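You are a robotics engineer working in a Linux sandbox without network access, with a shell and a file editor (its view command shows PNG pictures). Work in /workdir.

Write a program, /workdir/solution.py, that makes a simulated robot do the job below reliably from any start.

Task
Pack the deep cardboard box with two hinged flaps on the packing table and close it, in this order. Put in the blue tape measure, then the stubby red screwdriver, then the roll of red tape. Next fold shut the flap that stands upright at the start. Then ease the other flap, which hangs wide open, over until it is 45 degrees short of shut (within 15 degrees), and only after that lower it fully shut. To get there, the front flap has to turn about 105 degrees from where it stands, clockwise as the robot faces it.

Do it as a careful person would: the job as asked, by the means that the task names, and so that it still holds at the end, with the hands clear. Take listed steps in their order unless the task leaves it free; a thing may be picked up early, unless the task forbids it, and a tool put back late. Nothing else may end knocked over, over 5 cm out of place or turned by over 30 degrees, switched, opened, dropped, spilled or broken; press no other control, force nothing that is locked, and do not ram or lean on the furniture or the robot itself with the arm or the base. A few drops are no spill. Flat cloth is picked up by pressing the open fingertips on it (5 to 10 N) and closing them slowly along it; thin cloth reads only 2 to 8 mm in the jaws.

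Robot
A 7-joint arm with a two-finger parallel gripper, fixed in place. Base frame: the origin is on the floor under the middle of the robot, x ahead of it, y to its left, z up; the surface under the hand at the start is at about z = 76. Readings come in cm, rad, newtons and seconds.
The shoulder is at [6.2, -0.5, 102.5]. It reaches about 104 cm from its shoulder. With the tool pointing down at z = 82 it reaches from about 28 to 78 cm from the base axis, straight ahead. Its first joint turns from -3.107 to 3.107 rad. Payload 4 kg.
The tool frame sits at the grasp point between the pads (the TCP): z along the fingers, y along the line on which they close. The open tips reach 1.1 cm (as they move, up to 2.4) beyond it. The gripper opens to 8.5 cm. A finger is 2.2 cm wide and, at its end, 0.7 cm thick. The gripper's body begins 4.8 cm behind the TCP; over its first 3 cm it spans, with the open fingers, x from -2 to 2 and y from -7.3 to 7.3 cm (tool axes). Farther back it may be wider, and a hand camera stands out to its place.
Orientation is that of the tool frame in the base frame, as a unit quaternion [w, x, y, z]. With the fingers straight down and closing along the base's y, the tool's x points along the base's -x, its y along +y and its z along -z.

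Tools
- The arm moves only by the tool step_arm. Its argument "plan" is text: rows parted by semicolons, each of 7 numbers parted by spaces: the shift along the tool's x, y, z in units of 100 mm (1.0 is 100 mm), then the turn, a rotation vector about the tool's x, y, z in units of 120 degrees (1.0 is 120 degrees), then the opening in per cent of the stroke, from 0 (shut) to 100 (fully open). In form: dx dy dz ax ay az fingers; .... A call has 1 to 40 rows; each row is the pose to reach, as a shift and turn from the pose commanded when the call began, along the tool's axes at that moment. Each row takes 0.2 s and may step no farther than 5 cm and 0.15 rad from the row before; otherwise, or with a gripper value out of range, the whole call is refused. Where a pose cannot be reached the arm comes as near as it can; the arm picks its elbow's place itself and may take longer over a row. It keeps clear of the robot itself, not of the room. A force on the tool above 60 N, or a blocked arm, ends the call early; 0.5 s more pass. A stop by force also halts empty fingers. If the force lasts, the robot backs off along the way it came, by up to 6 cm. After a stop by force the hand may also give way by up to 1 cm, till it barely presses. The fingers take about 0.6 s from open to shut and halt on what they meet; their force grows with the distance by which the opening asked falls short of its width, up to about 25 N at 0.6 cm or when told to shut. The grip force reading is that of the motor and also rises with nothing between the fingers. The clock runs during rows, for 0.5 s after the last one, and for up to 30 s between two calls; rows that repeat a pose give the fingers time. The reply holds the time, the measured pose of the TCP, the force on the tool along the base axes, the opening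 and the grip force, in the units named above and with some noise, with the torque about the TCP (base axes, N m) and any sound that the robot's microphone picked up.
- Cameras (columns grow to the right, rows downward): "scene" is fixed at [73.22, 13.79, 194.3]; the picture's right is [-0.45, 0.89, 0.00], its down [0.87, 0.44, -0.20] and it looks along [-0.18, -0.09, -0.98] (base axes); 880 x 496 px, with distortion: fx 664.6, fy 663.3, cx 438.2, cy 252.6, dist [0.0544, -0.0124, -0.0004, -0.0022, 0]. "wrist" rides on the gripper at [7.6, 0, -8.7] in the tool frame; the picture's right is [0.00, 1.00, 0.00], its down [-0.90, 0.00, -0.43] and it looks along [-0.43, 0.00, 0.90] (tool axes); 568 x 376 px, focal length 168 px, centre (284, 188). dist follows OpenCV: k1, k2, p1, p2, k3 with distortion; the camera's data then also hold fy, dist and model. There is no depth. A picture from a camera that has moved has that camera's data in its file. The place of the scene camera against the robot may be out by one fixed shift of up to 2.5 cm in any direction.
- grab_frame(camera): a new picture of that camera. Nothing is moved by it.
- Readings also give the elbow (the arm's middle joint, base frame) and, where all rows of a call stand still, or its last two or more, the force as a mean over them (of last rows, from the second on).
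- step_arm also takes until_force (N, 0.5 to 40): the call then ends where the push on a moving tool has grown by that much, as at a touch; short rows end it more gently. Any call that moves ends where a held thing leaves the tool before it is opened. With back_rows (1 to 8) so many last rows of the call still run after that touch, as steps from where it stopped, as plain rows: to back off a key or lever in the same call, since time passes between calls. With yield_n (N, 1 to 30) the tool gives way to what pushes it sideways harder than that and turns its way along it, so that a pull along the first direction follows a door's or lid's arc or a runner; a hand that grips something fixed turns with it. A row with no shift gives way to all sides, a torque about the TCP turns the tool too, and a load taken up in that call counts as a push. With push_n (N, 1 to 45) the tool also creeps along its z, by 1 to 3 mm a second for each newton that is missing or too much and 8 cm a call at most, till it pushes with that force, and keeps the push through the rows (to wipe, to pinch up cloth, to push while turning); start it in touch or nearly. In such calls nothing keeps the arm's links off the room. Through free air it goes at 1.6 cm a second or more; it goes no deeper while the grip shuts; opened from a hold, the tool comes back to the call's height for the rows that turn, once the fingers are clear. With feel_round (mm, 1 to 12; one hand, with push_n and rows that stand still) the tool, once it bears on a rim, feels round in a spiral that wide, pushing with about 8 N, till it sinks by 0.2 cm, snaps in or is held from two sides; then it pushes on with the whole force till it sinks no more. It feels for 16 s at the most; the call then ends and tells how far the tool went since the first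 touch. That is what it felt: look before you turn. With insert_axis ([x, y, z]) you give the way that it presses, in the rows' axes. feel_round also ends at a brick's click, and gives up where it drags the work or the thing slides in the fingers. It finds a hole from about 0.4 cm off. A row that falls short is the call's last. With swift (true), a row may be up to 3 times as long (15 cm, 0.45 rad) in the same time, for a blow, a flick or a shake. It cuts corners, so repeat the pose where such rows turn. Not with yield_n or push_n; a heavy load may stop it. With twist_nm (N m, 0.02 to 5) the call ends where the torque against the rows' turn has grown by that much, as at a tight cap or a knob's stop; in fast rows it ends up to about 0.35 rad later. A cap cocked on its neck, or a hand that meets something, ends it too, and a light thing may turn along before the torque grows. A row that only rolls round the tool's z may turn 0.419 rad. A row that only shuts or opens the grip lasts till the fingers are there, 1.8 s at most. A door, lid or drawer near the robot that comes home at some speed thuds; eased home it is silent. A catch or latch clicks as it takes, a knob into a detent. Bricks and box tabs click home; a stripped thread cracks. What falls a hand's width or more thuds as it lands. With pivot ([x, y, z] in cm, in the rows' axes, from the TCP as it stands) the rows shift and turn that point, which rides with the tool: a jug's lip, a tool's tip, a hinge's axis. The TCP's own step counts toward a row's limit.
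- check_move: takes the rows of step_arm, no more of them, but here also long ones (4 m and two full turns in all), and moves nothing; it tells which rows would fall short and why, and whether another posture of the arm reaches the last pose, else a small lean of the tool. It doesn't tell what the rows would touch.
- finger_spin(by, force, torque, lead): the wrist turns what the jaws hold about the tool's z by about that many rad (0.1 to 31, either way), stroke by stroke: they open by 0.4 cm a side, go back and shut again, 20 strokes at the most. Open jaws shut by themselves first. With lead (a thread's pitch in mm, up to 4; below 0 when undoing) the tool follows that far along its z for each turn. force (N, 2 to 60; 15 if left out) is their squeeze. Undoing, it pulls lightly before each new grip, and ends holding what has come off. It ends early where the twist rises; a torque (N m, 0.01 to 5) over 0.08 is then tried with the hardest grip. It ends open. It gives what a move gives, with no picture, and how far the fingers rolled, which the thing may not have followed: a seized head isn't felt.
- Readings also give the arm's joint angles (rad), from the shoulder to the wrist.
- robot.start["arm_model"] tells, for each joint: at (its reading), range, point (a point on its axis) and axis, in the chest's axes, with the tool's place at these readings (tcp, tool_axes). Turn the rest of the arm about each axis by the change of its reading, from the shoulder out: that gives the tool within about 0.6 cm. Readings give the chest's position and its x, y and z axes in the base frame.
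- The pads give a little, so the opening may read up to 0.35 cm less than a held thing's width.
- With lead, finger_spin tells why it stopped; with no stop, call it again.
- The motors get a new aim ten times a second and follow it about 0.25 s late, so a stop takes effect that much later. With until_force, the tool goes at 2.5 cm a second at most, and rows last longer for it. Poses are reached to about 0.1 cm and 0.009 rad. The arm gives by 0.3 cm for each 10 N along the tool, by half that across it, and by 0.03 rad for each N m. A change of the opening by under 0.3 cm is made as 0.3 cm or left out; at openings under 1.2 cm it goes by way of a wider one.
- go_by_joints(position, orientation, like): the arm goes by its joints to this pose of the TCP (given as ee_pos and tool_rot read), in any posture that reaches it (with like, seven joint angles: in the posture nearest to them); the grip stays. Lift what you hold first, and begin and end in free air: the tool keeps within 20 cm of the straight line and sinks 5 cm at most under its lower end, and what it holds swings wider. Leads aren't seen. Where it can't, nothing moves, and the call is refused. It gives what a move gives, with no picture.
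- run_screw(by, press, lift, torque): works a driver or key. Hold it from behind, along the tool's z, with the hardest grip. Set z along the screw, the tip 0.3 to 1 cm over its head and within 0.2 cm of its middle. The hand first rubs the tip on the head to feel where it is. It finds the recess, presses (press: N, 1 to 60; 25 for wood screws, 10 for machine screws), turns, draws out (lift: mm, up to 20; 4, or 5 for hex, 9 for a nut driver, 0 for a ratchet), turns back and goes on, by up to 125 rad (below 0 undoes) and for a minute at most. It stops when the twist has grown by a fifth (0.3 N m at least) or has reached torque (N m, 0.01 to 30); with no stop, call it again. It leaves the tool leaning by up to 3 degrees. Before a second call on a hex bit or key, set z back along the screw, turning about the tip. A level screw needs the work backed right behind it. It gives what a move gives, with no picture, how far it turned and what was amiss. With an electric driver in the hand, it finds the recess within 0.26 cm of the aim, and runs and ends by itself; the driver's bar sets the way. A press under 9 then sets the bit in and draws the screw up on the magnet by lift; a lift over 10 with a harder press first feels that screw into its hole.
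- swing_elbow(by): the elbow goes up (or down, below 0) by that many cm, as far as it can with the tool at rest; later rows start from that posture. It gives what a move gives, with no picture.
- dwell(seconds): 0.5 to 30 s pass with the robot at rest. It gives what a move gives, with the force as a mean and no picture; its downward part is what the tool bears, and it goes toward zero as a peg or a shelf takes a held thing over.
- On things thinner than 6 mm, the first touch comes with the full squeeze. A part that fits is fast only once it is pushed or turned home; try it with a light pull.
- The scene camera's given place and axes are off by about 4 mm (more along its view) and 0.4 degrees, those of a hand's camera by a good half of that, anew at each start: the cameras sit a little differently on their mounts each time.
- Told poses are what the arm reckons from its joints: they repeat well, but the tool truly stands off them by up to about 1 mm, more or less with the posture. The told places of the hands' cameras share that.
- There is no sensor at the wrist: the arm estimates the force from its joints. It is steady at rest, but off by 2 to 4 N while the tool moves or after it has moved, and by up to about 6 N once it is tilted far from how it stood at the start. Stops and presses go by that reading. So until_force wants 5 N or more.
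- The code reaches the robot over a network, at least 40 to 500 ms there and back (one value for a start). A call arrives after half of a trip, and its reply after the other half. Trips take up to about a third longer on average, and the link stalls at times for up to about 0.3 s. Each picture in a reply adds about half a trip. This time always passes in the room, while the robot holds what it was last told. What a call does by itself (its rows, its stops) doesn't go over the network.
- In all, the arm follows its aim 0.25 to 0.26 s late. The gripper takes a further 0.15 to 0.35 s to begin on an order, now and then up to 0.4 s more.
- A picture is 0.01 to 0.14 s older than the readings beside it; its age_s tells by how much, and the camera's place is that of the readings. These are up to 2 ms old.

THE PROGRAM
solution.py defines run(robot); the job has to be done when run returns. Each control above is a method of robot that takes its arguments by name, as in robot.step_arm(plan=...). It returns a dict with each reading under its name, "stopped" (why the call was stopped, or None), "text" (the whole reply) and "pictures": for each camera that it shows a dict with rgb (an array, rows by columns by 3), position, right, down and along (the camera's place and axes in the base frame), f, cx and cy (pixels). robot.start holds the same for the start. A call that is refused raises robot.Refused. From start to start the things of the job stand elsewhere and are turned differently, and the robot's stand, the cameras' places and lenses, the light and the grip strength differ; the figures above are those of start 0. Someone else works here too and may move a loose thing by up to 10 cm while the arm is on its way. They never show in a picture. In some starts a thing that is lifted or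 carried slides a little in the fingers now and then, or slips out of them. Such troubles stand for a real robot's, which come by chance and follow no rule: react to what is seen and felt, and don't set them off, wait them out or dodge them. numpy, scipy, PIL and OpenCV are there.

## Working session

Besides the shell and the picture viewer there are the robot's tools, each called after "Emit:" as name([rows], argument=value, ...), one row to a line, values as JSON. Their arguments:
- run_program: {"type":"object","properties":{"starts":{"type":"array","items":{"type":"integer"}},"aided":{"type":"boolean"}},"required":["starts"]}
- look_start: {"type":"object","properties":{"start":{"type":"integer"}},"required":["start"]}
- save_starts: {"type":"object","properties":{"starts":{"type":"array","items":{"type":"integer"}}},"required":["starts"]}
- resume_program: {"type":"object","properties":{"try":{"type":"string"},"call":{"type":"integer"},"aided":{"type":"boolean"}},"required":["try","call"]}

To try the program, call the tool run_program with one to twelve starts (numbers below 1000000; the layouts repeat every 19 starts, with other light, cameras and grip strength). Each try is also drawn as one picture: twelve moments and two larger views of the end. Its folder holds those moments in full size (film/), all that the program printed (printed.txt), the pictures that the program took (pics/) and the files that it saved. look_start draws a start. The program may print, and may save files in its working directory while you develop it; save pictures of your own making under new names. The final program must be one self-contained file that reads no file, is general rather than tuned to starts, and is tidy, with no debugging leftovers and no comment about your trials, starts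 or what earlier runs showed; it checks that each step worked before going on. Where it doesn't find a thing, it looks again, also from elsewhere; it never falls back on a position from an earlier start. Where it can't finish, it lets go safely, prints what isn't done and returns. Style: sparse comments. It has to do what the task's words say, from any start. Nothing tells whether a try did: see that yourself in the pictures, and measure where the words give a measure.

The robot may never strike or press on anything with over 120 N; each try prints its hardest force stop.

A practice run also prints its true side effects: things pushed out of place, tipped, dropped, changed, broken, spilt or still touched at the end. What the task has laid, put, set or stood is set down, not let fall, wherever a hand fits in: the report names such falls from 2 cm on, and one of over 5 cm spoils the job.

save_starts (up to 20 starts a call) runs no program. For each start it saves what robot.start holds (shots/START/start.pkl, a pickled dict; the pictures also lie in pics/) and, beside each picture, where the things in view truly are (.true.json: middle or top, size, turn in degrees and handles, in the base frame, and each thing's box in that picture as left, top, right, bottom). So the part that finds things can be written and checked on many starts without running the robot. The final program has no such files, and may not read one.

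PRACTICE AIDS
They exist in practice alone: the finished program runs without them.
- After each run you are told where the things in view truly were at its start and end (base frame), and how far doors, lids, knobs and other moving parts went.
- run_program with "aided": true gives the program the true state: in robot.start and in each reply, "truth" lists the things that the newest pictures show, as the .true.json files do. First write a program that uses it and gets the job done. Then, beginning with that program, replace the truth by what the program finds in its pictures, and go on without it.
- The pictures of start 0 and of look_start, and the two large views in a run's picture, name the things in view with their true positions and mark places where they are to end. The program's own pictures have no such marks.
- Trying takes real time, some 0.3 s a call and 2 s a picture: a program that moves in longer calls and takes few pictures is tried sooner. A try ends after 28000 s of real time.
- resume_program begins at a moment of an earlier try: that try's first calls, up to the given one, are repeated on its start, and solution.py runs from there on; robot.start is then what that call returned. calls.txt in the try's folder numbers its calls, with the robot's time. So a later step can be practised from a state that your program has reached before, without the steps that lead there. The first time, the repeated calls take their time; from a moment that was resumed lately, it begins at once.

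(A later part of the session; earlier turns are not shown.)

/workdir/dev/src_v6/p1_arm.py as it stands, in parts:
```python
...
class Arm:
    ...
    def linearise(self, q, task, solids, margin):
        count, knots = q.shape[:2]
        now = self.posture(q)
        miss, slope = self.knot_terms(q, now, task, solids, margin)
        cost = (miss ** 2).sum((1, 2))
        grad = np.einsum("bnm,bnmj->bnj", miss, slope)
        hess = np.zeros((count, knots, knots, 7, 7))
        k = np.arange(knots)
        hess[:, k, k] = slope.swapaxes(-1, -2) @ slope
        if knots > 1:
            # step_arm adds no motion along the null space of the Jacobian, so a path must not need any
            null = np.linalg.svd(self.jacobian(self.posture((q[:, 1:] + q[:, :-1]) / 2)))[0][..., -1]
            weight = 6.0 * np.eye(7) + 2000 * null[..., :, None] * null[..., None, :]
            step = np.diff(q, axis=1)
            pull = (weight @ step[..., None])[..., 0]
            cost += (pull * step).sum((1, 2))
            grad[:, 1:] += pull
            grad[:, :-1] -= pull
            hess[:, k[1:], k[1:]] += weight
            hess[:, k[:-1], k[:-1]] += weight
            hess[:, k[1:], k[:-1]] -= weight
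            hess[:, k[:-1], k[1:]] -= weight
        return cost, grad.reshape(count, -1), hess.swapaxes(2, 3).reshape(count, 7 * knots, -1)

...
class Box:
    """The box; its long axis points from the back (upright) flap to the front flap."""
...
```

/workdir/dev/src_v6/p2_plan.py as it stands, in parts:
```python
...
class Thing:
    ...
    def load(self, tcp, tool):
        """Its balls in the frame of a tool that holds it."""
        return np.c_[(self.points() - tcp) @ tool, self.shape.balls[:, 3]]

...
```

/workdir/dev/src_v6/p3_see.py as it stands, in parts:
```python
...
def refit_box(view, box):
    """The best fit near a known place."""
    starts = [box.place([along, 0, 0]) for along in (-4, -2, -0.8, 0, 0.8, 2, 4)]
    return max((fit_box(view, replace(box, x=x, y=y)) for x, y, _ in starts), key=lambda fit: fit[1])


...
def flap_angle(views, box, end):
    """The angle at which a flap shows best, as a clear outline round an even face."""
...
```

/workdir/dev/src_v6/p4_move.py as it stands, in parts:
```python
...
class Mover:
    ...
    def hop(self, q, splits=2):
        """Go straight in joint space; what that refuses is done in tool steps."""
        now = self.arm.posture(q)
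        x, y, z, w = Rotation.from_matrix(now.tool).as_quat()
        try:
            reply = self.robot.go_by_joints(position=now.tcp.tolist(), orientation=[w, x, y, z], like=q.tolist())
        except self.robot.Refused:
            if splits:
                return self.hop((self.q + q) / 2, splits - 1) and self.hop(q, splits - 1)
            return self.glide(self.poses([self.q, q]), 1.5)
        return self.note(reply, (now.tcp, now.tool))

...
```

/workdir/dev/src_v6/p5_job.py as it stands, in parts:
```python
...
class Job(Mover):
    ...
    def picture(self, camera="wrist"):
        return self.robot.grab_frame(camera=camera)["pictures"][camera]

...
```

View /workdir/dev/sheets/x.png

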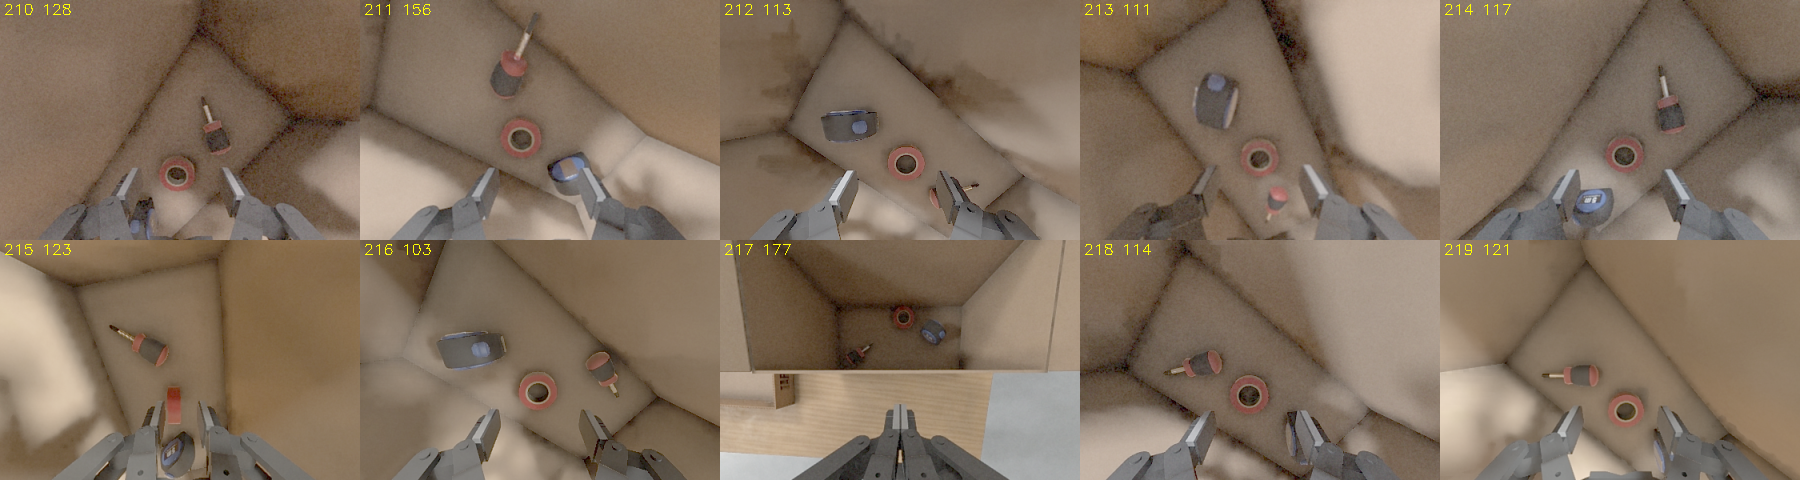

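View /workdir/runs/040_start210/film.png

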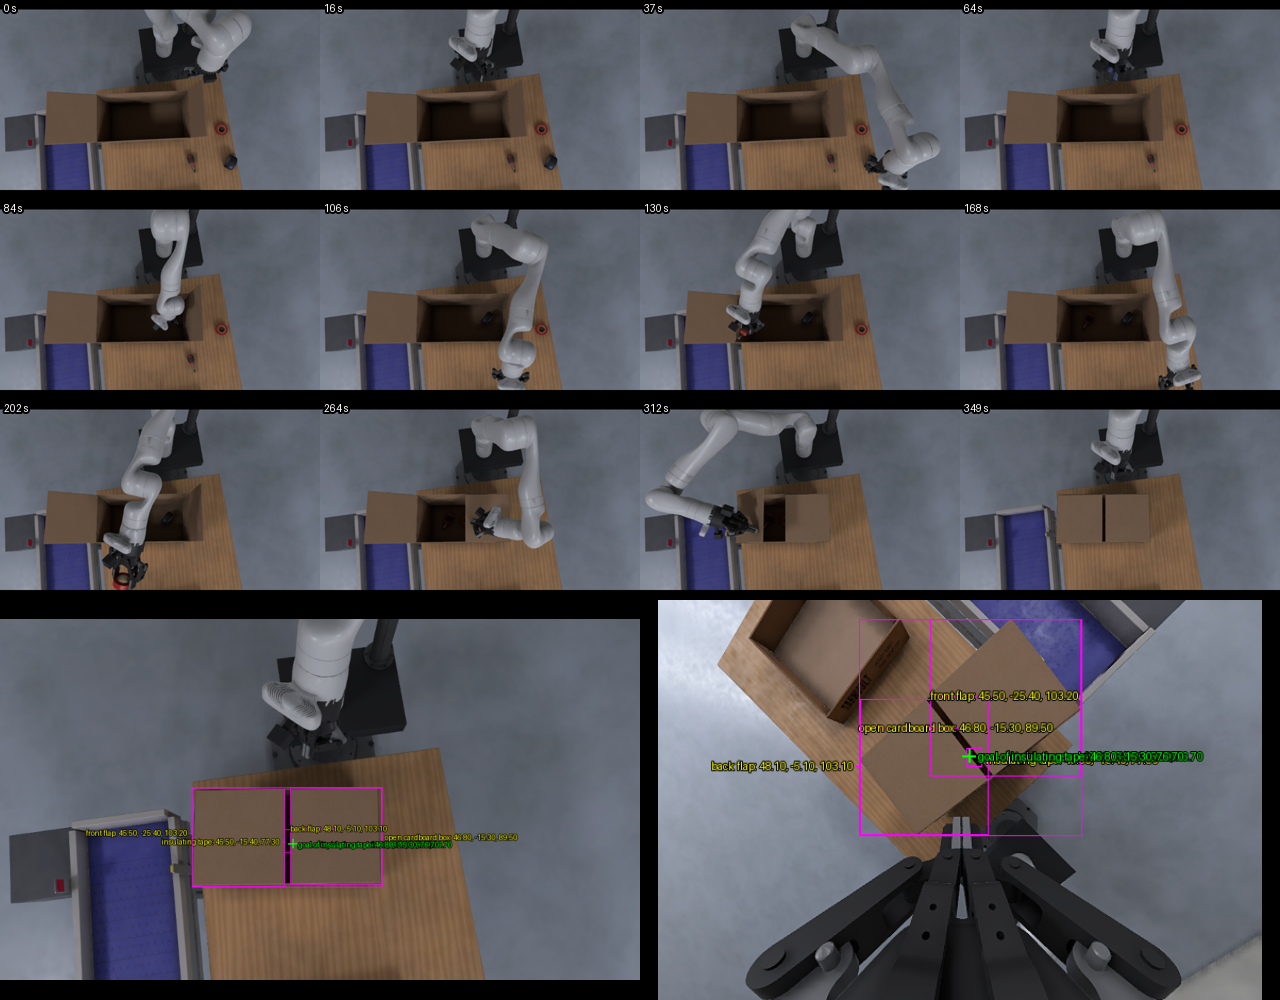

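```bash
cd /workdir/dev; export OMP_NUM_THREADS=1; cat > t_210.py <<'E'
import sys,glob,json,cv2,numpy as np,os
from dataclasses import replace
sys.path.insert(0,'/workdir'); import solution as S
class V(S.View):
    def __init__(s,p):
        d=json.load(open(p[:-4]+'.json')); d['rgb']=cv2.imread(p)[...,::-1]
        class A:
            radius=np.array([0.1])
            def posture(s,q): return 0
            def balls(s,p): return np.array([[0,0,-500.]])
        super().__init__(d,A(),0)
box=S.Box(45.9,-15.3,np.radians(-96),np.radians(99),np.radians(150))
for p in sorted(glob.glob('/workdir/runs/040_start210/pics/*.png')):
    n=int(os.path.basename(p)[:3])
    if 'scene' in p or n in (9,39,144,169,181):
        b=replace(box,back=box.back if n<135 else 0.,front=np.radians(150 if n<160 else 45 if n<175 else 0))
        v=V(p); r,s=S.refit_box(v,b); print(os.path.basename(p),'%.2f %.2f %.1f s%.2f'%(r.x,r.y,np.degrees(r.yaw),s),'back %.0f'%np.degrees(S.flap_angle([v],r,S.BACK)))
E
python t_210.py; sed -n 12,45p ../runs/040_start210/calls.txt | tr '\n' ';' | sed 's/ s / /g; s/go_by_joints/go/g; s/grab_frame/PIC/g; s/step_arm/step/g'
```

```text
000_scene.png 45.31 -16.37 -95.2 s0.56 back 96
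001_scene.png 45.31 -16.35 -95.2 s0.56 back 97
009_wrist.png 46.26 -14.57 -95.8 s0.52 back 95
010_scene.png 45.31 -16.35 -95.2 s0.57 back 97
011_scene.png 45.30 -16.35 -95.1 s0.57 back 97
039_wrist.png 46.77 -15.77 -97.3 s0.52 back 96
040_scene.png 46.02 -16.95 -97.1 s0.56 back 99
055_scene.png 46.05 -16.93 -97.2 s0.54 back 83
089_scene.png 46.05 -17.04 -97.1 s0.52 back 99
144_wrist.png 46.78 -15.57 -97.4 s0.53 back 0
145_scene.png 46.39 -16.31 -97.4 s0.57 back 0
169_wrist.png 46.83 -15.51 -97.3 s0.49 back 0
170_scene.png 46.38 -16.30 -97.4 s0.52 back 0
181_wrist.png 46.69 -15.38 -97.4 s0.51 back 0
182_scene.png 46.42 -16.27 -97.1 s0.56 back 8
12 31.2 go;13 33.0 go;14 34.9 go;15 37.0 go;16 38.8 go;17 38.8 PIC;18 45.6 step;19 45.7 PIC;20 47.6 step;21 48.3 PIC;22 50.9 step;23 51.0 PIC;24 53.5 go;25 55.3 go;26 57.4 go;27 58.9 go;28 59.1 PIC;29 61.6 go;30 63.8 go;31 63.9 PIC;32 64.0 PIC;33 70.0 go;34 72.2 go;35 84.0 step;36 88.8 step;37 89.5 step;38 91.3 step;39 92.9 step;40 95.0 step;41 95.1 PIC;42 99.3 step;43 99.3 PIC;44 99.5 PIC;45 101.6 step;
```

```bash
cd /workdir && md5sum solution.py && wc -l solution.py && python3 -m py_compile solution.py && echo compiled && grep -nE "open\(|pickle|np\.load|imread|imwrite|truth|\.save\(|TODO|debug" solution.py; echo "--- comments"; grep -nE "#" solution.py | head -80; echo "--- runs"; ls -d */ | head -30
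```

```text
efbe70c03efc88c8928eef8fec7719e5  solution.py
1407 solution.py
compiled
--- comments
60:# ---------------------------------------------------------------- the arm and the room
62:# A block in the room; the parts of the robot named in `spare` are allowed to touch it.
206:            # step_arm adds no motion along the null space of the Jacobian, so a path must not need any
371:# ---------------------------------------------------------------- things and motion plans
396:    looks: list  # convex parts as (colour, points); the first colour is the one to search for
400:    tips: float  # height of the fingertips in the grasp
401:    leans: tuple  # tolerable lean of the hand about y and about x
402:    grip: float = 0.0  # x of the place to hold
403:    ways: int = 1  # from how many directions it can be gripped; 0 for any
404:    leeway: float = 0.8  # how far the grasp must keep from other things
436:# What to pack, in order: its name, the ways it may lie, and where along the box it goes.
610:# ---------------------------------------------------------------- seeing
612:BOX_SHOWS = 0.35  # the least edge strength at which a fit of the box is believed
874:    play, solids = square_grid(0.8, 5)[:, None], [box.block(), box.flap(-end)]  # play: each camera's own error
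974:# ---------------------------------------------------------------- moving
976:# The thing in the hand, the tool pose that took it, and the joint path that led out from there.
1093:# ---------------------------------------------------------------- the job
1114:    # Looking
1216:    # Packing
1294:        after = {**before, "rgb": self.picture()["rgb"]}  # as if the hand had not moved
1363:    # Closing
--- runs
__pycache__/
dev/
pics/
runs/
shots/
start0/
```

```bash
cd /workdir && find . -maxdepth 3 -name printed.txt -printf '%T@ %p\n' | sort -n | tail -22 | while read t p; do echo "== $p"; cat "$p" | head -12; done
```

```text
== ./runs/038_start134/printed.txt
The box is packed and shut.
calls 53 cpu 24 stops 0 approaches 0 pushes 3
== ./runs/038_start120/printed.txt
The box is packed and shut.
calls 56 cpu 24 stops 0 approaches 0 pushes 3
== ./runs/039_start202/printed.txt
The box is packed and shut.
== ./runs/039_start200/printed.txt
The box is packed and shut.
== ./runs/039_start203/printed.txt
The box is packed and shut.
== ./runs/039_start204/printed.txt
The box is packed and shut.
== ./runs/039_start206/printed.txt
The box is packed and shut.
== ./runs/039_start205/printed.txt
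The box is packed and shut.
== ./runs/039_start201/printed.txt
The box is packed and shut.
== ./runs/039_start208/printed.txt
Stopped: the screwdriver was not found. Not done: put in the screwdriver, put in the roll of tape, shut the upright flap, ease the other flap to 45 degrees, shut the other flap.
== ./runs/039_start207/printed.txt
The box is packed and shut.
== ./runs/039_start209/printed.txt
The roll of tape left the hand over the box and is nowhere outside it.
The box is packed and shut.
== ./runs/040_start216/printed.txt
The box is packed and shut.
== ./runs/040_start219/printed.txt
The box is packed and shut.
== ./runs/040_start214/printed.txt
The box is packed and shut.
== ./runs/040_start213/printed.txt
The box is packed and shut.
== ./runs/040_start212/printed.txt
The box is packed and shut.
== ./runs/040_start215/printed.txt
The box is packed and shut.
== ./runs/040_start218/printed.txt
The box is packed and shut.
== ./runs/040_start210/printed.txt
The box is packed and shut.
== ./runs/040_start211/printed.txt
The screwdriver left the hand over the box and is nowhere outside it.
The box is packed and shut.
== ./runs/040_start217/printed.txt
The screwdriver left the hand over the box and is nowhere outside it.
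The roll of tape left the hand over the box and is nowhere outside it.
The box is packed and shut.
```

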